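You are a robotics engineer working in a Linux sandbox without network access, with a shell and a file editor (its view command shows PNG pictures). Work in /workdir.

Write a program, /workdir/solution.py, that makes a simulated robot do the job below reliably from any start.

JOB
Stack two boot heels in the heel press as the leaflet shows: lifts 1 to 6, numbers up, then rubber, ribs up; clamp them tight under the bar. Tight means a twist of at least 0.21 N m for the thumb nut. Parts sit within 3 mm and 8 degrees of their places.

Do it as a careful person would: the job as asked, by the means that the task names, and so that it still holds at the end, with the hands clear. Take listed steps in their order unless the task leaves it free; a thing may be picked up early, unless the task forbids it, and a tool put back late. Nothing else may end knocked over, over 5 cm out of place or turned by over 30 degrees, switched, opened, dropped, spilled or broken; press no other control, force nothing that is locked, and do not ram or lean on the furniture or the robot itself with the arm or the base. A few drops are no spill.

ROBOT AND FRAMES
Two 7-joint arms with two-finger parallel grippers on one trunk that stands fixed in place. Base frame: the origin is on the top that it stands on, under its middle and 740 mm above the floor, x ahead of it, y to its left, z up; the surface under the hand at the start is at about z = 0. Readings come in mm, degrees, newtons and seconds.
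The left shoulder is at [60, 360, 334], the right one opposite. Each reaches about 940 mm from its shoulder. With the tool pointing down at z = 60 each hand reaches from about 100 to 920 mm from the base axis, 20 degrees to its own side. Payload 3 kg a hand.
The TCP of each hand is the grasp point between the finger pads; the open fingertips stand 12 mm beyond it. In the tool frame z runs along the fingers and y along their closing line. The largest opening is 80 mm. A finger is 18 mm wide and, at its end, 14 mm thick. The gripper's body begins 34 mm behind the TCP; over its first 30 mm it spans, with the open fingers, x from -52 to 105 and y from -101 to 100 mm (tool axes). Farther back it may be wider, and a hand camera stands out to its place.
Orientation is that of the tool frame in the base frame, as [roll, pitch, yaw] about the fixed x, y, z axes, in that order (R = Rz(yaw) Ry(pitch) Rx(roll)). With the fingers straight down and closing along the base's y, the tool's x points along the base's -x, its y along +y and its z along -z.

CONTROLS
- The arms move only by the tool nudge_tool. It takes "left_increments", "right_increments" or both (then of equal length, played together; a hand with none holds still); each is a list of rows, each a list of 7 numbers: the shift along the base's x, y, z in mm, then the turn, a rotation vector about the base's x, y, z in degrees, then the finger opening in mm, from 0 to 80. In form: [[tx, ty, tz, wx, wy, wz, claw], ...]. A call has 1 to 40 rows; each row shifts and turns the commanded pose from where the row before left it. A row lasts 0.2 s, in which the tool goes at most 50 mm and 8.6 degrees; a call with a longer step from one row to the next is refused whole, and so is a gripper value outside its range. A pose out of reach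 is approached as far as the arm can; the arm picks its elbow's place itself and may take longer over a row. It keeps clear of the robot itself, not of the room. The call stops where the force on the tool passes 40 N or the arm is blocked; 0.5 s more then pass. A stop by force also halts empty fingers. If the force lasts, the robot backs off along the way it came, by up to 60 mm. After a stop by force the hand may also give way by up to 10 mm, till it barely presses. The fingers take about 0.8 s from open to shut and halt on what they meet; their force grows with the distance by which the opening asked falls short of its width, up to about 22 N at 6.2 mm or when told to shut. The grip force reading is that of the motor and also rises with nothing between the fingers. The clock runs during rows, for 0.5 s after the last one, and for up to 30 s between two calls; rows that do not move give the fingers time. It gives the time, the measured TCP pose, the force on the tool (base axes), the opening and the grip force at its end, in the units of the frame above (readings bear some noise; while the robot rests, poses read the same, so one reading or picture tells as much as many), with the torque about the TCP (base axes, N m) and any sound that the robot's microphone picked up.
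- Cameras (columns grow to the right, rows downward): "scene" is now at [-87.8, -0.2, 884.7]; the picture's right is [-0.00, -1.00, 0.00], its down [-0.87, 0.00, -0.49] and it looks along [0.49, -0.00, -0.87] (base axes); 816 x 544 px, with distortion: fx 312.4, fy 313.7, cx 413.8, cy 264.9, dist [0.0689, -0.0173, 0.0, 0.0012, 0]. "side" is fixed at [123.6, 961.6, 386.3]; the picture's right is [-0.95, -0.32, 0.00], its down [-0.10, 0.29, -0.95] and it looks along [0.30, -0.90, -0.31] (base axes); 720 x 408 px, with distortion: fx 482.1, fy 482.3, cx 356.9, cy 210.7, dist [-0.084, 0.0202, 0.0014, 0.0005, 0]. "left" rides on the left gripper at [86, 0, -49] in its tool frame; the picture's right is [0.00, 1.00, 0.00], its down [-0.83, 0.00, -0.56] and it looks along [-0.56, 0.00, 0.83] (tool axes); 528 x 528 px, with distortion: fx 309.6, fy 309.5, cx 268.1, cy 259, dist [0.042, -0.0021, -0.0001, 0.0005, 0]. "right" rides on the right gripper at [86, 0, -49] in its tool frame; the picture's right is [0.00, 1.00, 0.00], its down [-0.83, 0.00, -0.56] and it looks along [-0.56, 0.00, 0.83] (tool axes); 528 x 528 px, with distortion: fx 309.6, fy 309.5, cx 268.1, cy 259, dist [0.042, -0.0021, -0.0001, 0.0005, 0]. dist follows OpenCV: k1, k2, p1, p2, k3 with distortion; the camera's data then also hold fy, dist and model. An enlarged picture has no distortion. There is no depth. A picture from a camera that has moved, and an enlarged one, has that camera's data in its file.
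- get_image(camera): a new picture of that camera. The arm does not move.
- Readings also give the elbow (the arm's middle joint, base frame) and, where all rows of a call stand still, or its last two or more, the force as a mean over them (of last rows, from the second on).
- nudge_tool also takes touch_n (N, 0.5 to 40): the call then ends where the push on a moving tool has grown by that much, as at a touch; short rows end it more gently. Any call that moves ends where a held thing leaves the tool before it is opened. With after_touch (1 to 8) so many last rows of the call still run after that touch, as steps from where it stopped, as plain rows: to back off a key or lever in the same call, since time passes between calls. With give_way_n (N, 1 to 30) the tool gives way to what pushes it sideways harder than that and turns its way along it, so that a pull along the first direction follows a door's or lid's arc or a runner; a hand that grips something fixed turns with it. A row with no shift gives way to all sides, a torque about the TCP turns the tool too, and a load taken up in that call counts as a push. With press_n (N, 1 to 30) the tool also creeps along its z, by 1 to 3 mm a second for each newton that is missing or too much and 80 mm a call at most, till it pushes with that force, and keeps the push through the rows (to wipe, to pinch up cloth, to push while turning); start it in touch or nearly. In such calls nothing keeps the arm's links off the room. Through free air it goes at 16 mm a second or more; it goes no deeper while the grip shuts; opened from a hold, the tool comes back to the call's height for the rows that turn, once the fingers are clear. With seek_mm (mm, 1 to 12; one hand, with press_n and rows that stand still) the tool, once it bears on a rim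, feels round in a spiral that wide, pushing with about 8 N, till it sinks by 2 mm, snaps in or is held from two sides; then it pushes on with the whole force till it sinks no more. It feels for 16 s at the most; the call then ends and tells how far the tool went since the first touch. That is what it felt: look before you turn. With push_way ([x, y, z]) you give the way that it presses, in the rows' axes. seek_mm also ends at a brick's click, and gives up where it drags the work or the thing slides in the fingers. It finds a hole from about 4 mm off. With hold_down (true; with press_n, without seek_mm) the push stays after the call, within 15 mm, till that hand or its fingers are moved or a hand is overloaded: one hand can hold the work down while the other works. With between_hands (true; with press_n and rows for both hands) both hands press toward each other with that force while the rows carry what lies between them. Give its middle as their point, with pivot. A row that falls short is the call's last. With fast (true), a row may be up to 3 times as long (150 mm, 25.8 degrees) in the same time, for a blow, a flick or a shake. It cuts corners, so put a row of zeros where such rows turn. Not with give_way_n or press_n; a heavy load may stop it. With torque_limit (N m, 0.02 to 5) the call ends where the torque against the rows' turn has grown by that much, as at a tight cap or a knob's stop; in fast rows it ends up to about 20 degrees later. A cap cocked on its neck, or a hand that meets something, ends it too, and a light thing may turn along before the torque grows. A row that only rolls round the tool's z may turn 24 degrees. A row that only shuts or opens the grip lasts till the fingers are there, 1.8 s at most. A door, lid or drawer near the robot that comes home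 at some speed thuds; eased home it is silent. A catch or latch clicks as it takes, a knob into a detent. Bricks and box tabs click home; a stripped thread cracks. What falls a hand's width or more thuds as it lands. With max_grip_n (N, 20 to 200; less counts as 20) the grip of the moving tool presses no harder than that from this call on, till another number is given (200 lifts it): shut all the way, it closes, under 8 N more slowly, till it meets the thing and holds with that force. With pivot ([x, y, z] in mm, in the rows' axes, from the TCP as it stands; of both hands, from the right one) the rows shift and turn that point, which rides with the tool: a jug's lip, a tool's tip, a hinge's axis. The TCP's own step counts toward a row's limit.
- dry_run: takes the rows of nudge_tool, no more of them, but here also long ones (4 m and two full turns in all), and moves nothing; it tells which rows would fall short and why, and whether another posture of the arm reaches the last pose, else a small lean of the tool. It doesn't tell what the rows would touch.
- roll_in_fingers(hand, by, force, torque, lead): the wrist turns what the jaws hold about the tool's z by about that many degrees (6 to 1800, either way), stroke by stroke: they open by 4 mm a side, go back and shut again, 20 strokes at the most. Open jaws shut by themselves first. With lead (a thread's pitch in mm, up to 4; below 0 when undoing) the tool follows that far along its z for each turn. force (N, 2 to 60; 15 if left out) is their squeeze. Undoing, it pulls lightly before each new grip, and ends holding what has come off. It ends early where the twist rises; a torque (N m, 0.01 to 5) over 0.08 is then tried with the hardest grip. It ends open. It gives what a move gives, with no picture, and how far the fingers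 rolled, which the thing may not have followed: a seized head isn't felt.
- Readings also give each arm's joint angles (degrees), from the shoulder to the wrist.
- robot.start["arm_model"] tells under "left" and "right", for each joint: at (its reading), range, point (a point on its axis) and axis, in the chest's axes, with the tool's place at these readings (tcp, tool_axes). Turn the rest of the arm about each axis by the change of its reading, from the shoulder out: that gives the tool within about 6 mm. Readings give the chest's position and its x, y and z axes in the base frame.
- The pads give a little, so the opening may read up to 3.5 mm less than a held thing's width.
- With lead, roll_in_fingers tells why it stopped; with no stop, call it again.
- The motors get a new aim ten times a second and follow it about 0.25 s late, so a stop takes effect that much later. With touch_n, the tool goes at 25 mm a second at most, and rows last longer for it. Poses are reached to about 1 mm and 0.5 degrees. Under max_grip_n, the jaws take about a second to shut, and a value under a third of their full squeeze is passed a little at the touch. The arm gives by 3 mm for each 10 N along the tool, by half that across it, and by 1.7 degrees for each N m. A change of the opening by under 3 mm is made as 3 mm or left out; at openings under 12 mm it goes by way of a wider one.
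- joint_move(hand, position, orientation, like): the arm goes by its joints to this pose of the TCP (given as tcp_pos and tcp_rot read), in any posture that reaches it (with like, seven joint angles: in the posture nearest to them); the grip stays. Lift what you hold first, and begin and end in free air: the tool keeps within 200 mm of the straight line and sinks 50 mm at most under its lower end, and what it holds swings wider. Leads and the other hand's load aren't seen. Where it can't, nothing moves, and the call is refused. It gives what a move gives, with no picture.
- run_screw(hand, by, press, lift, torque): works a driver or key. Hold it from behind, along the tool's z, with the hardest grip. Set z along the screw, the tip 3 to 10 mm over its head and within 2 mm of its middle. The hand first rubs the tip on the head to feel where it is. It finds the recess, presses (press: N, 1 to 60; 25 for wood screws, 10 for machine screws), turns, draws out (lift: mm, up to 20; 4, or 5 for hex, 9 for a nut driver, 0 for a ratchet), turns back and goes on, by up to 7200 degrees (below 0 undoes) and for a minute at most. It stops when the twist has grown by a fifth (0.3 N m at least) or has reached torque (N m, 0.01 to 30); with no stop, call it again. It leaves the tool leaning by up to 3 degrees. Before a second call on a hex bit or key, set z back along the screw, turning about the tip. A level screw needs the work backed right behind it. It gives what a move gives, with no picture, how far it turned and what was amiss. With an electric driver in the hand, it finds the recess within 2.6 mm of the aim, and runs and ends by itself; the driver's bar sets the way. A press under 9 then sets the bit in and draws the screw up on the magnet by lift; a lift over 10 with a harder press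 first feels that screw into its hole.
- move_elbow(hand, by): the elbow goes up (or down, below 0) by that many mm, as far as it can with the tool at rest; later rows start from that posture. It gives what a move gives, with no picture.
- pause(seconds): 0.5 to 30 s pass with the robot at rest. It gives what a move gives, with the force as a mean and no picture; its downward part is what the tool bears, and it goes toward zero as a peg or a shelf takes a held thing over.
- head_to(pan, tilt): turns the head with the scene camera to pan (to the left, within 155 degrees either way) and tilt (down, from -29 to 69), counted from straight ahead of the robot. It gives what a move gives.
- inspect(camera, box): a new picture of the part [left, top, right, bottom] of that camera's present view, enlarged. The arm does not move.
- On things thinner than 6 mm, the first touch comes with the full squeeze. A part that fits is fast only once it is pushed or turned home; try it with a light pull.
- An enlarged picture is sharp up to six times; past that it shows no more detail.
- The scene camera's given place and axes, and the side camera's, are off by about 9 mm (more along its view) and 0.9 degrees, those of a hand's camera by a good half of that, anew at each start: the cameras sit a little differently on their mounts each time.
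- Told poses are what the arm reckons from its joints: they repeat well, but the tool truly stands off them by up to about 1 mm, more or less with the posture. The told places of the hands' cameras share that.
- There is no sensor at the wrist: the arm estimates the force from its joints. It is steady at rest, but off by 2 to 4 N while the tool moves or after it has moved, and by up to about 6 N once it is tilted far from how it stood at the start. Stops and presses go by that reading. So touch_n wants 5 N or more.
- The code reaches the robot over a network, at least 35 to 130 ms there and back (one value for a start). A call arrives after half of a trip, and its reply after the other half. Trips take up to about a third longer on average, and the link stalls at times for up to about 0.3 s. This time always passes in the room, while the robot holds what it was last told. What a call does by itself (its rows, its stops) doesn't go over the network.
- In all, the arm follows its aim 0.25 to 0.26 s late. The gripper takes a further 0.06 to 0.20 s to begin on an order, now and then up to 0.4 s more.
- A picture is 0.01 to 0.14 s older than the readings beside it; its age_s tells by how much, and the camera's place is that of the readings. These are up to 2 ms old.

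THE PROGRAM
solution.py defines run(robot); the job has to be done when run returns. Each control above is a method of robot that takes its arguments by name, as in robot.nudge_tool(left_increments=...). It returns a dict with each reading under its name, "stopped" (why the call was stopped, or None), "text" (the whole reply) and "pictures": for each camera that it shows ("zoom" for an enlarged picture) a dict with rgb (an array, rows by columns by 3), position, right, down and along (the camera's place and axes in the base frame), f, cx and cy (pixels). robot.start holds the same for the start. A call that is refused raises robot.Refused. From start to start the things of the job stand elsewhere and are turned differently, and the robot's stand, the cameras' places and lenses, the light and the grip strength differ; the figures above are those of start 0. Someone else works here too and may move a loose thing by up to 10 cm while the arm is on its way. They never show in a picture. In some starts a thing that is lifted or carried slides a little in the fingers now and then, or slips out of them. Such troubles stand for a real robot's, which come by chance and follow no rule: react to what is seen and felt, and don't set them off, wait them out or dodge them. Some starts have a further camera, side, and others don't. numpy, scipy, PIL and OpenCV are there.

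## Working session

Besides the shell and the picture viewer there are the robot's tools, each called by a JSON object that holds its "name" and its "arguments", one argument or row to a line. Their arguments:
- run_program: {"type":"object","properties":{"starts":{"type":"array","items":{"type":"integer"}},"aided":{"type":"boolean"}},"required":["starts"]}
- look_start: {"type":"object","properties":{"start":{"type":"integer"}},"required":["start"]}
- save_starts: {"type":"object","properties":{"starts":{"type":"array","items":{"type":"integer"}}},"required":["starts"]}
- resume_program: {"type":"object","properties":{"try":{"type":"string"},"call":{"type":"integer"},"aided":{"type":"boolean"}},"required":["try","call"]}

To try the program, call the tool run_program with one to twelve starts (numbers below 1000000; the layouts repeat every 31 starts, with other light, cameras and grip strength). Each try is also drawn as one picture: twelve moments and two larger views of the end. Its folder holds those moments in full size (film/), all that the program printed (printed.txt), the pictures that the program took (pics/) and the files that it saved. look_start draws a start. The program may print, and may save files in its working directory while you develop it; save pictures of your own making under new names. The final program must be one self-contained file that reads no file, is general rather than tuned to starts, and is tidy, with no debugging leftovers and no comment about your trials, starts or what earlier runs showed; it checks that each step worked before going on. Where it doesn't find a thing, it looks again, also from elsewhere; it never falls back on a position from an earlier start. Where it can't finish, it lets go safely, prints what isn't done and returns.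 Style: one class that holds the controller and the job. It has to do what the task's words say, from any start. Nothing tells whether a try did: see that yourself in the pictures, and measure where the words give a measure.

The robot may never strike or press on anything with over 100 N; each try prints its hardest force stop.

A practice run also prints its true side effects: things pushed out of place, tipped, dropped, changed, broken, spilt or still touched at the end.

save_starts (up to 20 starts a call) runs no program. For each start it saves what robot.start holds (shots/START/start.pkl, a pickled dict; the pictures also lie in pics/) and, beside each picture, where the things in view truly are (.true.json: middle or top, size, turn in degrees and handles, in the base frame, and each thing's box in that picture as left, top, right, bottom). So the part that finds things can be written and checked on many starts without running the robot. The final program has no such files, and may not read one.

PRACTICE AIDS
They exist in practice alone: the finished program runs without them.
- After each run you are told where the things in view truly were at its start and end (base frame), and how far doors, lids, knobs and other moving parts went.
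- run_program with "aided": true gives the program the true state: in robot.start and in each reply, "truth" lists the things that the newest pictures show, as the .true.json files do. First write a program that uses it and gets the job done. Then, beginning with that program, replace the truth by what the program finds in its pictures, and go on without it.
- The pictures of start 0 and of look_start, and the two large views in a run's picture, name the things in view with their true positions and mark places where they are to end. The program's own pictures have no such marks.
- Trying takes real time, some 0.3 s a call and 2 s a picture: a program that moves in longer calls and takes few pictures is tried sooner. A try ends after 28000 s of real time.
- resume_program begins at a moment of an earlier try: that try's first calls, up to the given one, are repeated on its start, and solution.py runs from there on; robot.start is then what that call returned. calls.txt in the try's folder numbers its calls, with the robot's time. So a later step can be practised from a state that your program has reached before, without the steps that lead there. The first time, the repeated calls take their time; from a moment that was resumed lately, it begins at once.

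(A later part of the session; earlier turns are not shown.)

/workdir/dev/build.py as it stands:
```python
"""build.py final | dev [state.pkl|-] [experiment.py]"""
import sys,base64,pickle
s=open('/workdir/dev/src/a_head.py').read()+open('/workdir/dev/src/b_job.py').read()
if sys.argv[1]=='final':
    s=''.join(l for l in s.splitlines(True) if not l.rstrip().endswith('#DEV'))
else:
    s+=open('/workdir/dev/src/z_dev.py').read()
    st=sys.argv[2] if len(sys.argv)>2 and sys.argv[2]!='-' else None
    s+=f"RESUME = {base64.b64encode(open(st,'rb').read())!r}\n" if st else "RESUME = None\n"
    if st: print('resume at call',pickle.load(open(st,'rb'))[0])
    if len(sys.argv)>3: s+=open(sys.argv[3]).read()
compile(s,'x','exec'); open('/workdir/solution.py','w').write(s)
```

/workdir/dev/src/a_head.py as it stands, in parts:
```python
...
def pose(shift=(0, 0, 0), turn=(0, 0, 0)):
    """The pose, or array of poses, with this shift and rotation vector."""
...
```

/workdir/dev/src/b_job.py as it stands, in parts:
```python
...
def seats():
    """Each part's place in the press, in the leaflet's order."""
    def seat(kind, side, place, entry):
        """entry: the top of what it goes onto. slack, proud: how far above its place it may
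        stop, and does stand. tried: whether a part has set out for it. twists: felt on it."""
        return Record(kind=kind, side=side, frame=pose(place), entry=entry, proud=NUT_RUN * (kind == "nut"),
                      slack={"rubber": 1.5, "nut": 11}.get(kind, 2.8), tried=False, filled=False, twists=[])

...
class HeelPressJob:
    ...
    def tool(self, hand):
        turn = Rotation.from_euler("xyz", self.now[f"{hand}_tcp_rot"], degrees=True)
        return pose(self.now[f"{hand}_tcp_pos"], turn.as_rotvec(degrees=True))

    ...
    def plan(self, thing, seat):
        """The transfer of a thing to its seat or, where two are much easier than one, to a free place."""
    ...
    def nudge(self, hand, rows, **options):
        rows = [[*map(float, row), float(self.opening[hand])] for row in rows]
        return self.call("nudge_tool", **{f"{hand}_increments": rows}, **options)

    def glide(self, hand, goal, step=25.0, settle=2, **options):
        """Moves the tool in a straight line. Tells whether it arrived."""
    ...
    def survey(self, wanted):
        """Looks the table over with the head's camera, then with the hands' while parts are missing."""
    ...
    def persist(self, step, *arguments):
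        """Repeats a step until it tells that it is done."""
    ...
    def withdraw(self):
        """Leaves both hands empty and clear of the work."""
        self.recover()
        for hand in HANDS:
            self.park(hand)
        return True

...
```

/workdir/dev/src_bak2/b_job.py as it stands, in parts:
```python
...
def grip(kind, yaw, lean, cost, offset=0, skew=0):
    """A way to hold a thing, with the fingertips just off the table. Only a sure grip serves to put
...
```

{"name": "run_program", "arguments": {
  "starts": [113,109,102]
}}

```text
start 113: the program ran to its end; ended at 434 s after 214 calls; force stops 0; side effects: none; picture: runs/050_start113/film.png
truly, at the start (base frame, mm): heel press middle [245.0, 299.0, 44.0], turned -97.0 degrees; heel lift middle [135.0, 531.0, 4.0], turned -105.0 degrees; heel lift middle [466.0, 21.0, 4.0], turned -54.0 degrees; heel lift middle [177.0, 120.0, 4.0], turned -80.0 degrees; heel lift middle [328.0, 496.0, 4.0], turned -87.0 degrees; heel lift middle [192.0, 40.0, 4.0], turned -99.0 degrees; heel lift middle [507.0, 503.0, 4.0], turned -89.0 degrees; heel lift middle [357.0, 100.0, 4.0], turned -89.0 degrees; heel lift middle [249.0, 472.0, 4.0], turned -93.0 degrees; heel lift middle [449.0, 235.0, 4.0], turned -100.0 degrees; heel lift middle [256.0, 587.0, 4.0], turned -52.0 degrees; heel lift middle [414.0, 494.0, 4.0], turned -85.0 degrees; heel lift middle [440.0, 131.0, 4.0], turned -78.0 degrees; rubber top piece middle [440.0, 389.0, 3.0], turned -111.0 degrees; rubber top piece middle [341.0, 9.0, 3.0], turned -75.0 degrees; clamp bar middle [355.0, 308.0, 6.0], turned -95.0 degrees
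truly, at the end (base frame, mm): heel press middle [244.0, 298.0, 44.0], turned -97.0 degrees; heel lift middle [135.0, 531.0, 4.0], turned -105.0 degrees; heel lift middle [466.0, 21.0, 4.0], turned -54.0 degrees; heel lift middle [177.0, 120.0, 4.0], turned -80.0 degrees; heel lift middle [328.0, 496.0, 4.0], turned -87.0 degrees; heel lift middle [192.0, 40.0, 4.0], turned -99.0 degrees; heel lift middle [507.0, 503.0, 4.0], turned -89.0 degrees; heel lift middle [357.0, 100.0, 4.0], turned -89.0 degrees; heel lift middle [249.0, 472.0, 4.0], turned -93.0 degrees; heel lift middle [449.0, 235.0, 4.0], turned -100.0 degrees; heel lift middle [256.0, 587.0, 4.0], turned -52.0 degrees; heel lift middle [414.0, 494.0, 4.0], turned -85.0 degrees; heel lift middle [440.0, 131.0, 4.0], turned -78.0 degrees; rubber top piece middle [440.0, 389.0, 3.0], turned -111.0 degrees; rubber top piece middle [341.0, 9.0, 3.0], turned -75.0 degrees; clamp bar middle [238.0, 298.0, 66.0], turned -97.0 degrees
Trying again: the bar does not lie as it did.
Trying again: neither hand gets at the bar.
hand right [20.    0.   16.19] [-0.4 -0.3 -0.3] [ 2. -1.  0.]
first [ 0.1 -0.2 -0.6] [-0. -1.  3.]  [ 0.1 -0.7 -0.6] [ 3. -2.  5.] 
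180 [-1.6 -0.1  1.7] [12. -4.  9.] back [-1.6 -0.1  1.7] | [ 0.2 -0.4 -0.4] [-0. -2.  6.]  | [ 0.5 -0.9 -0.6] [ 1. -1.  4.] 
0 [0.8 0.1 1.6] [-1. -1. 10.] back [ 0.7 -0.   1.6] | [ 0.7 -0.7 -0.5] [-2.  1.  3.]  | [ 0.7 -0.9 -0.5] [-3.  1.  4.] 
90 [0.5 0.7 0.3] [ 1. -4.  2.] back [1.1 0.  0.5] | [ 1.3 -0.9 -0.5] [-0.  1.  3.]  | [ 1.5 -0.9 -0.7] [3. 0. 3.] 
270 [ 1.  -1.1  1.6] [5. 2. 8.] back [ 0.9 -1.1  1.6] | [ 0.8 -1.1  1.6] [0. 0. 4.]  | [ 1.2 -1.  -0.5] [0. 2. 5.] 
45 [ 1.8 -1.2  1.8] [-0. -1.  5.] back [ 1.9 -1.2  1.8] | [ 1.9 -0.7 -0.2] [1. 0. 5.]  | [ 1.8 -1.1 -0.3] [-1. -0.  4.] 
135 [0.4 0.6 1.9] [ 6. -5.  9.] back [0.7 0.6 1.9] | [ 1.8 -1.  -0.4] [-0. -0.  5.]  | [ 1.9 -1.3 -0.4] [-1. -0.  3.] 
225 [ 0.6 -1.3  2. ] [ 3.  1. 12.] back [ 0.5 -1.3  2. ] | [ 1.2 -1.3  1.7] [-0.  2.  4.]  | [ 1.9 -1.2 -0.9] [3. 3. 4.] 
315 [ 2.5 -1.6  1.5] [-0.  5.  8.] back [ 2.5 -1.6  1.5] | [ 2.3 -1.5  1.6] [-0.  4.  2.]  | [ 2.6 -1.5  1.5] [-0.  6.  4.] 
placed 1
calls 214 pictures 47 real 305 cpu 64 MB 296

start 109: the program ran to its end; ended at 316 s after 152 calls; force stops 0; side effects: none; picture: runs/050_start109/film.png
truly, at the start (base frame, mm): heel press middle [257.0, 98.0, 44.0], turned -83.0 degrees; heel lift middle [213.0, 363.0, 4.0], turned -64.0 degrees; heel lift middle [350.0, -252.0, 4.0], turned -68.0 degrees; heel lift middle [161.0, -94.0, 4.0], turned -79.0 degrees; heel lift middle [353.0, 281.0, 4.0], turned -92.0 degrees; heel lift middle [222.0, -174.0, 4.0], turned -102.0 degrees; heel lift middle [434.0, 347.0, 4.0], turned -90.0 degrees; heel lift middle [284.0, -77.0, 4.0], turned -93.0 degrees; heel lift middle [133.0, 224.0, 4.0], turned -110.0 degrees; heel lift middle [464.0, 12.0, 4.0], turned -89.0 degrees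; heel lift middle [327.0, 354.0, 4.0], turned -99.0 degrees; heel lift middle [462.0, 254.0, 4.0], turned -122.0 degrees; heel lift middle [445.0, -58.0, 4.0], turned -105.0 degrees; rubber top piece middle [463.0, 176.0, 3.0], turned -93.0 degrees; rubber top piece middle [373.0, -90.0, 3.0], turned -87.0 degrees; clamp bar middle [371.0, 102.0, 6.0], turned -86.0 degrees
truly, at the end (base frame, mm): heel press middle [257.0, 98.0, 44.0], turned -82.0 degrees; heel lift middle [213.0, 363.0, 4.0], turned -64.0 degrees; heel lift middle [350.0, -252.0, 4.0], turned -68.0 degrees; heel lift middle [161.0, -94.0, 4.0], turned -79.0 degrees; heel lift middle [353.0, 281.0, 4.0], turned -92.0 degrees; heel lift middle [222.0, -174.0, 4.0], turned -102.0 degrees; heel lift middle [434.0, 347.0, 4.0], turned -90.0 degrees; heel lift middle [284.0, -77.0, 4.0], turned -93.0 degrees; heel lift middle [133.0, 224.0, 4.0], turned -110.0 degrees; heel lift middle [464.0, 12.0, 4.0], turned -89.0 degrees; heel lift middle [327.0, 354.0, 4.0], turned -99.0 degrees; heel lift middle [462.0, 254.0, 4.0], turned -122.0 degrees; heel lift middle [445.0, -58.0, 4.0], turned -105.0 degrees; rubber top piece middle [463.0, 176.0, 3.0], turned -93.0 degrees; rubber top piece middle [373.0, -90.0, 3.0], turned -87.0 degrees; clamp bar middle [251.0, 97.0, 66.0], turned -82.0 degrees
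Trying again: a finger met something beside the bar.
hand left [-4.    0.   15.65] [0.  0.2 1.5] [ 2. -0.  5.]
first [-0.1  0.  -0.4] [-0.  0. -0.]  [ 0.  -0.2 -0.6] [-1.  1.  4.] 
180 [-1.9 -0.3  1.4] [-4. -2. 13.] back [-0.1  0.2 -1. ] | [-0.   0.1 -1. ] [-2. -1.  4.]  | [-0. -0. -1.] [-1. -1.  4.] 
0 [0.3 0.1 1.1] [-11.  -2.  19.] back [0.3 0.2 1.1] | [ 0.1  0.1 -0.9] [-7. -1.  3.]  | [ 0.2 -0.1 -0.9] [-7.  0.  4.] 
90 [0.2 1.6 1.1] [-10.  -5.  14.] back [0.3 1.6 1.1] | [0.3 0.4 0.9] [-6.  1.  3.]  | [ 0.5 -0.4  1. ] [-6.  0.  3.] 
270 [ 0.5 -0.5  1. ] [-9.  5.  9.] back [ 0.4 -0.4  1. ] | [ 0.5 -0.3  0.9] [-4. -1.  5.]  | [ 0.4 -0.4  0.9] [-6. -2.  6.] 
45 [0.7 1.8 0.9] [-11.  -2.  12.] back [0.7 1.5 1. ] | [ 0.3  0.4 -1. ] [-5. -1.  5.]  | [ 0.4 -0.1 -1. ] [-5. -1.  3.] 
135 [0.3 1.3 1. ] [-2. -2. 10.] back [0.6 1.3 1. ] | [ 0.7 -0.  -1.1] [-7. -1.  3.]  | [ 0.7 -0.3 -1.1] [-8. -1.  6.] 
225 [ 0.9 -0.5  0.9] [-2.  2. 13.] back [ 0.9 -0.5  0.9] | [-0.3 -0.5  0.9] [-2.  3.  7.]  | [ 0.5 -0.6 -0.4] [-0.  4.  4.] 
315 [ 1.  -0.9  0.7] [-8. 10. 14.] back [ 1.  -1.   0.7] | [-0.7 -0.9  1. ] [-1.  4.  5.]  | [ 0.6 -0.9 -1.3] [-1.  5.  5.] 
placed 1
calls 152 pictures 37 real 220 cpu 37 MB 268

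start 102: the program ran to its end; ended at 343 s after 163 calls; force stops 0; side effects: none; picture: runs/050_start102/film.png
truly, at the start (base frame, mm): heel press middle [257.0, 297.0, 44.0], turned -76.0 degrees; heel lift middle [147.0, 517.0, 4.0], turned -114.0 degrees; heel lift middle [415.0, 35.0, 4.0], turned -115.0 degrees; heel lift middle [125.0, 195.0, 4.0], turned -83.0 degrees; heel lift middle [327.0, 487.0, 4.0], turned -87.0 degrees; heel lift middle [126.0, 37.0, 4.0], turned -65.0 degrees; heel lift middle [476.0, 561.0, 4.0], turned -119.0 degrees; heel lift middle [238.0, 97.0, 4.0], turned -95.0 degrees; heel lift middle [250.0, 501.0, 4.0], turned -83.0 degrees; heel lift middle [461.0, 211.0, 4.0], turned -99.0 degrees; heel lift middle [284.0, 606.0, 4.0], turned -106.0 degrees; heel lift middle [472.0, 461.0, 4.0], turned -93.0 degrees; heel lift middle [440.0, 131.0, 4.0], turned -72.0 degrees; rubber top piece middle [446.0, 352.0, 3.0], turned -99.0 degrees; rubber top piece middle [269.0, 10.0, 3.0], turned -88.0 degrees; clamp bar middle [374.0, 317.0, 6.0], turned -93.0 degrees
truly, at the end (base frame, mm): heel press middle [256.0, 298.0, 44.0], turned -76.0 degrees; heel lift middle [147.0, 517.0, 4.0], turned -114.0 degrees; heel lift middle [415.0, 35.0, 4.0], turned -115.0 degrees; heel lift middle [125.0, 195.0, 4.0], turned -83.0 degrees; heel lift middle [327.0, 487.0, 4.0], turned -87.0 degrees; heel lift middle [126.0, 37.0, 4.0], turned -65.0 degrees; heel lift middle [476.0, 561.0, 4.0], turned -119.0 degrees; heel lift middle [238.0, 97.0, 4.0], turned -95.0 degrees; heel lift middle [250.0, 501.0, 4.0], turned -83.0 degrees; heel lift middle [461.0, 211.0, 4.0], turned -99.0 degrees; heel lift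 middle [284.0, 606.0, 4.0], turned -106.0 degrees; heel lift middle [472.0, 461.0, 4.0], turned -93.0 degrees; heel lift middle [440.0, 131.0, 4.0], turned -72.0 degrees; rubber top piece middle [446.0, 352.0, 3.0], turned -99.0 degrees; rubber top piece middle [269.0, 10.0, 3.0], turned -88.0 degrees; clamp bar middle [250.0, 298.0, 69.0], turned -76.0 degrees
Trying again: the bar slipped out of the fingers.
hand right [-16.     0.    14.68] [ 0.3 -0.1 -0.3] [-1.  2. -3.]
first [ 0.   0.3 -0.8] [ 1. -1.  3.]  [-0.1 -0.7 -0.9] [-0. -1.  3.] 
180 [-0.3  1.   1. ] [15. -1.  7.] back [-0.3  1.   1. ] | [-1.  -0.5  0.8] [7. 3. 1.]  | [-1.  -0.9  0.9] [9. 2. 3.] 
0 [-1.1 -1.2  2.7] [2. 5. 1.] back [-1.2 -1.2  1. ] | [-1.2 -1.2  1. ] [4. 1. 3.]  | [-1.2 -1.2  1. ] [4. 1. 3.] 
90 [-1.2  0.5  1.1] [5. 1. 4.] back [-1.2 -0.3  1.1] | [-1.2 -1.2  0.9] [5. 1. 4.]  | [-1.2 -1.2  0.9] [5. 0. 4.] 
270 [-1.5 -1.2  1.1] [4. 6. 4.] back [-1.4 -1.1  1. ] | [-1.5 -1.2  0.9] [5. 1. 3.]  | [-1.6 -1.2  0.9] [5. 1. 4.] 
45 [ 0.2 -0.6 -1.2] [1. 1. 0.] back [-1.1 -1.  -1.1] | [-1.1 -1.  -1.1] [3. 5. 4.]  | [-1.1 -1.1 -1.2] [3. 4. 2.] 
135 [-1.4  0.4  0.6] [18. -5.  8.] back [-1.4  0.5  0.6] | [-1.5 -0.2  0.7] [9. 1. 3.]  | [-1.6 -0.7  0.7] [10.  0.  5.] 
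225 [-1.8 -1.6  0.5] [12. -2. 10.] back [-1.8 -1.6  0.5] | [-1.8 -1.2  0.5] [ 3. -2.  2.]  | [-1.9 -1.   0.5] [ 5. -2.  3.] 
315 [-2.  -1.5  0.5] [1. 5. 2.] back [-2.  -1.4  0.5] | [-2.  -1.1  0.5] [ 4. -0.  2.]  | [-2.  -1.2  0.4] [ 5. -1.  4.] 
placed 1
calls 163 pictures 37 real 228 cpu 33 MB 279
```

```bash
cd /workdir/dev; cat > e20.py <<'EOF'
def EXPERIMENT(job):
    job.persist(job.prepare)
    job.seats = job.seats[-3:]; seat = job.seats[0]
    job.survey("bar")
    first = job.thread
    def thread(seat, plan):
        first(seat, plan)
        hand = plan.hand; R = job.press[:3, :3]
        def where(): return ((inv(job.press) @ job.tool(hand) @ job.held.hold)[:3, 3] - seat.frame[:3, 3]).round(1)
        def force(): return np.round(R.T @ job.now[hand + "_contact_force"]).astype(int)
        def rub(axis, amp, n):
            out = ""
            for steps in ([0] + [1] * 3 + [0], [-1] * 6 + [0], [1] * 3 + [0]):
                job.nudge(hand, [np.r_[s * amp / 3 * R[:, axis], 0, 0, 0] for s in steps], press_n=n, push_way=[0, 0, -1]); job.aim[hand] = job.tool(hand)
                out += f" {where()[[axis, 2]]}{force()[axis]}{job.now['stopped'] or ''}"
            return out
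        def seek():
            job.nudge(hand, np.zeros((2, 6)), press_n=8, seek_mm=4, push_way=[0, 0, -1]); job.aim[hand] = job.tool(hand)
            return f"seek {where()} {force()} " + re.sub(r"\s+", " ", str(job.now["stopped"]))[:90]
        print("hand", hand, plan.grip.tool[:3, 3], where(), force())
        for k, a in enumerate(np.radians([180, 0, 90, 270, 45, 135, 225, 315, 180, 270])):
            base = job.tool(hand); d = 2.5 * np.array([np.cos(a), np.sin(a)])
            def tool_for(h, dx=0, dy=0): return pose(R @ (dx, dy, h)) @ base
            job.glide(hand, tool_for(12), step=3); job.glide(hand, tool_for(12, *d), step=3)
            job.glide(hand, tool_for(-1.5, *d), step=2)
            job.glide(hand, tool_for(-1.5), step=2); w = f"{where()}"
            print(re.sub(r" +", " ", f"{round(np.degrees(a))} {w} | " + (seek() + " |" if k % 3 == 2 else "") + rub(0, 6, 4) + " |" + rub(1, 6, 4)).replace("[ ", "[").replace(" ]", "]"))
        return True
    job.thread = thread
    job.persist(job.build, 1)
    job.withdraw()
EOF
python3 build.py dev - e20.py
```

```text
(no output)
```

{"name": "run_program", "arguments": {
  "starts": [113,109,102]
}}

```text
start 113: the program ran to its end; ended at 406 s after 223 calls; force stops 0; side effects: none; picture: runs/051_start113/film.png
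truly, at the start (base frame, mm): heel press middle [245.0, 299.0, 44.0], turned -97.0 degrees; heel lift middle [135.0, 531.0, 4.0], turned -105.0 degrees; heel lift middle [466.0, 21.0, 4.0], turned -54.0 degrees; heel lift middle [177.0, 120.0, 4.0], turned -80.0 degrees; heel lift middle [328.0, 496.0, 4.0], turned -87.0 degrees; heel lift middle [192.0, 40.0, 4.0], turned -99.0 degrees; heel lift middle [507.0, 503.0, 4.0], turned -89.0 degrees; heel lift middle [357.0, 100.0, 4.0], turned -89.0 degrees; heel lift middle [249.0, 472.0, 4.0], turned -93.0 degrees; heel lift middle [449.0, 235.0, 4.0], turned -100.0 degrees; heel lift middle [256.0, 587.0, 4.0], turned -52.0 degrees; heel lift middle [414.0, 494.0, 4.0], turned -85.0 degrees; heel lift middle [440.0, 131.0, 4.0], turned -78.0 degrees; rubber top piece middle [440.0, 389.0, 3.0], turned -111.0 degrees; rubber top piece middle [341.0, 9.0, 3.0], turned -75.0 degrees; clamp bar middle [355.0, 308.0, 6.0], turned -95.0 degrees
truly, at the end (base frame, mm): heel press middle [246.0, 298.0, 44.0], turned -98.0 degrees; heel lift middle [135.0, 531.0, 4.0], turned -105.0 degrees; heel lift middle [466.0, 21.0, 4.0], turned -54.0 degrees; heel lift middle [177.0, 120.0, 4.0], turned -80.0 degrees; heel lift middle [328.0, 496.0, 4.0], turned -87.0 degrees; heel lift middle [192.0, 40.0, 4.0], turned -99.0 degrees; heel lift middle [507.0, 503.0, 4.0], turned -89.0 degrees; heel lift middle [357.0, 100.0, 4.0], turned -89.0 degrees; heel lift middle [249.0, 472.0, 4.0], turned -93.0 degrees; heel lift middle [449.0, 235.0, 4.0], turned -100.0 degrees; heel lift middle [256.0, 587.0, 4.0], turned -52.0 degrees; heel lift middle [414.0, 494.0, 4.0], turned -85.0 degrees; heel lift middle [440.0, 131.0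, 4.0], turned -78.0 degrees; rubber top piece middle [440.0, 389.0, 3.0], turned -111.0 degrees; rubber top piece middle [341.0, 9.0, 3.0], turned -75.0 degrees; clamp bar middle [240.0, 298.0, 66.0], turned -98.0 degrees
hand right [32.    0.   15.65] [ 1.3 -0.2 -0.3] [ 0 -2  0]
180 [0.8 0.7 1.8] | [3. 2.]-6 [-1.6 -0.8]18 [-0.9 -0.3]1 | [0.7 -0.6]-9 [-0.7 -0.1]8 [-0.4 -0.3]-1
0 [0.1 0. -0.3] | [1.3 0.1]-12 [-0.7 -0.4]19 [-0.6 -0.]1 | [0.8 -0.7]-11 [-0.9 -0.4]9 [-0.8 -0.4]0
90 [-0.9 0.9 1.3] | seek [-0.8 -0.7 -0.4] [1 -1 -1] stopped in row 2 (right hand): it sank and bears again, or is held from two sides; the com | [0.9 -0.2]-14 [-0.7 -0.8]19 [-0.6 -0.6]1 | [0.8 -0.7]-10 [-0.9 -0.7]8 [-0.6 -0.7]-2
270 [-0.6 -1.1 1.4] | [1.1 1.3]-13 [-0.6 -0.9]18 [-0.6 -0.7]1 | [0.8 -0.4]-9 [-0.9 -0.6]9 [-0.7 -0.6]-1
45 [-0.3 0.9 1.3] | [1.1 0.4]-14 [-0.4 -0.9]19 [-0.3 -0.7]0 | [0.8 -0.7]-10 [-0.9 -0.6]9 [-0.6 -0.6]-1
135 [-0.8 1. 1.1] | seek [0.8 0.2 0.3] [0 -1 0] stopped in row 2 (right hand): it sank and bears again, or is held from two sides; the com | [1.9 0.4]-14 [-0.6 -0.1]16 [0.3 0.3]0 | [0.9 -0.]-11 [-0.9 0.1]8 [-0.4 -0.]-2
225 [-1. -0.9 1.9] | [1.2 0.7]-17 [-0. 0.2]18 [1. -0.1]1 | [0.7 -0.1]-12 [-0.9 0.2]8 [-0.3 0.1]-2
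315 [0.3 0.2 -0.] | [1.7 0.]-13 [0.1 -0.1]21 [0.2 0.1]2 | [0.9 -0.]-12 [-0.9 0.1]8 [-0.2 -0.2]-1
180 [0. 0.9 2.] | seek [1.9 1. 0.3] [2 -2 7] None | [4.2 1.1]-12 [0.2 -0.]16 [1.8 1.]0 | [2.7 0.5]-13 [1.4 0.5]5 [1.8 0.4]-4
270 [1.2 1.8 1.5] | [3.2 2.1]-15 [0.8 0.7]16 [1.9 0.9]0 | [2.9 0.4]-12 [1.3 0.5]7 [2.1 0.4]-3
placed 1
calls 223 pictures 29 real 274 cpu 32 MB 299

start 109: the program ran to its end; ended at 325 s after 170 calls; force stops 0; side effects: none; picture: runs/051_start109/film.png
truly, at the start (base frame, mm): heel press middle [257.0, 98.0, 44.0], turned -83.0 degrees; heel lift middle [213.0, 363.0, 4.0], turned -64.0 degrees; heel lift middle [350.0, -252.0, 4.0], turned -68.0 degrees; heel lift middle [161.0, -94.0, 4.0], turned -79.0 degrees; heel lift middle [353.0, 281.0, 4.0], turned -92.0 degrees; heel lift middle [222.0, -174.0, 4.0], turned -102.0 degrees; heel lift middle [434.0, 347.0, 4.0], turned -90.0 degrees; heel lift middle [284.0, -77.0, 4.0], turned -93.0 degrees; heel lift middle [133.0, 224.0, 4.0], turned -110.0 degrees; heel lift middle [464.0, 12.0, 4.0], turned -89.0 degrees; heel lift middle [327.0, 354.0, 4.0], turned -99.0 degrees; heel lift middle [462.0, 254.0, 4.0], turned -122.0 degrees; heel lift middle [445.0, -58.0, 4.0], turned -105.0 degrees; rubber top piece middle [463.0, 176.0, 3.0], turned -93.0 degrees; rubber top piece middle [373.0, -90.0, 3.0], turned -87.0 degrees; clamp bar middle [371.0, 102.0, 6.0], turned -86.0 degrees
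truly, at the end (base frame, mm): heel press middle [252.0, 98.0, 44.0], turned -81.0 degrees; heel lift middle [213.0, 363.0, 4.0], turned -64.0 degrees; heel lift middle [350.0, -252.0, 4.0], turned -68.0 degrees; heel lift middle [161.0, -94.0, 4.0], turned -79.0 degrees; heel lift middle [353.0, 281.0, 4.0], turned -92.0 degrees; heel lift middle [222.0, -174.0, 4.0], turned -102.0 degrees; heel lift middle [434.0, 347.0, 4.0], turned -90.0 degrees; heel lift middle [284.0, -77.0, 4.0], turned -93.0 degrees; heel lift middle [133.0, 224.0, 4.0], turned -110.0 degrees; heel lift middle [464.0, 12.0, 4.0], turned -89.0 degrees; heel lift middle [327.0, 354.0, 4.0], turned -99.0 degrees; heel lift middle [462.0, 254.0, 4.0], turned -122.0 degrees; heel lift middle [445.0, -58.0, 4.0], turned -105.0 degrees; rubber top piece middle [463.0, 176.0, 3.0], turned -93.0 degrees; rubber top piece middle [373.0, -90.0, 3.0], turned -87.0 degrees; clamp bar middle [246.0, 98.0, 66.0], turned -81.0 degrees
hand right [-4.    0.   15.65] [0.1 0.2 0.1] [-1 -1  0]
180 [-1.1 0.5 1.6] | [1. 1.2]-11 [-0.7 -0.4]14 [0.2 -0.4]0 | [0.7 -0.5]-13 [-0.8 -0.3]12 [-0.2 -0.3]-1
0 [-0.1 0.3 -0.7] | [0.8 -0.3]-12 [-0.9 -0.5]14 [0.4 -0.5]0 | [0.7 -0.5]-14 [-0.8 -0.5]11 [0. -0.7]-2
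90 [-0.4 0.8 1.4] | seek [0.8 -1.2 -0.7] [-1 1 -1] stopped in row 2 (right hand): it sank and bears again, or is held from two sides; the com | [1.2 -0.4]-14 [-0.2 -0.7]14 [0.8 -0.3]0 | [0.6 -0.7]-14 [-1.3 -0.4]14 [-0.6 -0.3]0
270 [-0.3 -1.3 -0.7] | [1.6 -0.4]-12 [-0.2 -0.6]15 [0.2 0.4]0 | [0.2 -0.6]-13 [-1.4 -0.4]11 [-1.2 -0.6]0
45 [0.4 0.3 1.2] | [1.5 0.3]-12 [-0.3 -0.8]16 [-0.1 -0.7]0 | [-0.1 -0.6]-13 [-1.5 -0.4]12 [-1.5 -0.5]0
135 [-0.3 0.6 1.4] | seek [0.8 -0.7 -0.8] [1 -1 -1] stopped in row 2 (right hand): it sank and bears again, or is held from two sides; the com | [1.8 -0.8]-11 [0.3 -1.1]16 [0.2 -0.6]1 | [1. -1.]-11 [-1.1 -0.6]13 [-0.4 -0.9]1
225 [-0. -0.9 1.1] | [2. 0.6]-6 [-1.7 -0.3]14 [-1.7 -0.1]1 | [0.1 -0.3]-10 [-2.3 -0.1]12 [-2. 0.1]2
315 [-1.7 -1.8 0.1] | [-0.2 0.4]-13 [-1.9 0.1]14 [-1.8 0.1]-1 | [-1. -0.3]-13 [-2.4 -0.1]12 [-1.8 -0.3]0
180 [-2.2 -1.5 1.4] | seek [-1.5 -3.7 -0.8] [0 1 -2] stopped in row 2 (right hand): it sank and bears again, or is held from two sides; the com | [-0.1 -1.]-12 [-1.8 -1.]17 [-1.7 -0.9]-1 | [-2.2 -1.]-13 [-3.9 -0.9]11 [-3.8 -1.]-1
270 [-1.4 -4. 1.2] | [0.2 1.2]-10 [-2.3 1.2]17 [-2.2 1.2]0 | [-2.4 0.4]-9 [-5.7 0.3]14 [-5.7 -1.]-1
placed 1
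calls 170 pictures 23 real 234 cpu 17 MB 245

start 102: the program ran to its end; ended at 342 s after 182 calls; force stops 1, the hardest at 40 N; side effects: none; picture: runs/051_start102/film.png
truly, at the start (base frame, mm): heel press middle [257.0, 297.0, 44.0], turned -76.0 degrees; heel lift middle [147.0, 517.0, 4.0], turned -114.0 degrees; heel lift middle [415.0, 35.0, 4.0], turned -115.0 degrees; heel lift middle [125.0, 195.0, 4.0], turned -83.0 degrees; heel lift middle [327.0, 487.0, 4.0], turned -87.0 degrees; heel lift middle [126.0, 37.0, 4.0], turned -65.0 degrees; heel lift middle [476.0, 561.0, 4.0], turned -119.0 degrees; heel lift middle [238.0, 97.0, 4.0], turned -95.0 degrees; heel lift middle [250.0, 501.0, 4.0], turned -83.0 degrees; heel lift middle [461.0, 211.0, 4.0], turned -99.0 degrees; heel lift middle [284.0, 606.0, 4.0], turned -106.0 degrees; heel lift middle [472.0, 461.0, 4.0], turned -93.0 degrees; heel lift middle [440.0, 131.0, 4.0], turned -72.0 degrees; rubber top piece middle [446.0, 352.0, 3.0], turned -99.0 degrees; rubber top piece middle [269.0, 10.0, 3.0], turned -88.0 degrees; clamp bar middle [374.0, 317.0, 6.0], turned -93.0 degrees
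truly, at the end (base frame, mm): heel press middle [255.0, 287.0, 44.0], turned -74.0 degrees; heel lift middle [147.0, 517.0, 4.0], turned -114.0 degrees; heel lift middle [415.0, 35.0, 4.0], turned -115.0 degrees; heel lift middle [125.0, 195.0, 4.0], turned -83.0 degrees; heel lift middle [327.0, 487.0, 4.0], turned -87.0 degrees; heel lift middle [126.0, 37.0, 4.0], turned -65.0 degrees; heel lift middle [476.0, 561.0, 4.0], turned -119.0 degrees; heel lift middle [238.0, 97.0, 4.0], turned -95.0 degrees; heel lift middle [250.0, 501.0, 4.0], turned -83.0 degrees; heel lift middle [461.0, 211.0, 4.0], turned -99.0 degrees; heel lift middle [284.0, 606.0, 4.0], turned -106.0 degrees; heel lift middle [472.0, 461.0, 4.0], turned -93.0 degrees; heel lift middle [440.0, 131.0, 4.0], turned -72.0 degrees; rubber top piece middle [446.0, 352.0, 3.0], turned -99.0 degrees; rubber top piece middle [269.0, 10.0, 3.0], turned -88.0 degrees; clamp bar middle [250.0, 286.0, 66.0], turned -74.0 degrees
hand right [-4.    0.   15.65] [ 0.3 -0.1 -0.1] [-2 -1 -2]
180 [-0.2 -0.5 0.5] | [2.3 0.3]-17 [0.4 -0.]17 [0.5 -0.]0 | [0.7 -0.]-9 [-0.8 -0.2]12 [-0.3 -0.3]1
0 [0.5 0.4 -0.2] | [2.1 -0.]-17 [0.5 -0.]17 [0.5 -0.]-1 | [0.5 -0.1]-9 [-1. -0.1]12 [-0.7 -0.]1
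90 [0.1 0.9 1.8] | seek [0. -0.1 0.1] [-1 2 -4] stopped in row 2 (right hand): it sank and bears again, or is held from two sides; the com | [1.6 0.1]-11 [0.2 0.1]18 [0.1 0.1]-1 | [0.6 -0.]-8 [-0.8 0.2]11 [-0.3 -0.1]2
270 [-0. -0.2 0.7] | [1.6 0.8]-14 [-0.6 0.6]16 [-0.7 0.7]0 | [0.9 0.1]-8 [-0.8 0.4]11 [-0.2 0.3]3
45 [-0.3 0.1 0.7] | [1.4 0.9]-15 [-0.2 0.7]16 [-0. 0.7]0 | [0.5 0.7]-10 [-1.3 0.2]8 [-0.2 -0.2]0
135 [-0.4 0. 0.8] | seek [2.8 -1.3 0.1] [-7 6 4] None | [5. 0.2]-18 [3.6 0.1]12 [4. 0.1]-3 | [-1.1 0.2]-5 [-3. 0.2]16 [-2.8 0.1]4
225 [3.3 -3.1 0.2] | [5.4 0.1]-14 [4. 0.2]0stopped in row 5 (right hand): the force on the tool passed its limit at 40 N (the readings are from after the stop); the commanded pose is now the measured one [5.3 0.1]-14 | [-1.4 0.2]-5 [-3.9 0.1]12 [-3.9 0.]0
315 [8. -2.6 0.] | [9. 0.1]-19 [7.3 0.]14 [7.3 0.2]-2 | [-2.6 -0.1]-11 [-4.4 0.2]10 [-3.3 0.]1
180 [7.2 -2.8 2.1] | seek [9. -3.8 0.1] [-2 3 -3] stopped in row 2 (right hand): it sank and bears again, or is held from two sides; the com | [9.7 0.3]-15 [8. -0.]16 [9. 0.3]-1 | [-2.9 0.2]-9 [-4.6 0.1]14 [-3.9 0.1]2
270 [8.5 -4.4 0.2] | [10.7 0.4]-12 [9. 0.2]16 [9.3 0.4]-1 | [-3.2 0.]-7 [-5.1 0.3]14 [-4.6 0.3]2
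placed 1
calls 182 pictures 26 real 252 cpu 19 MB 279
```

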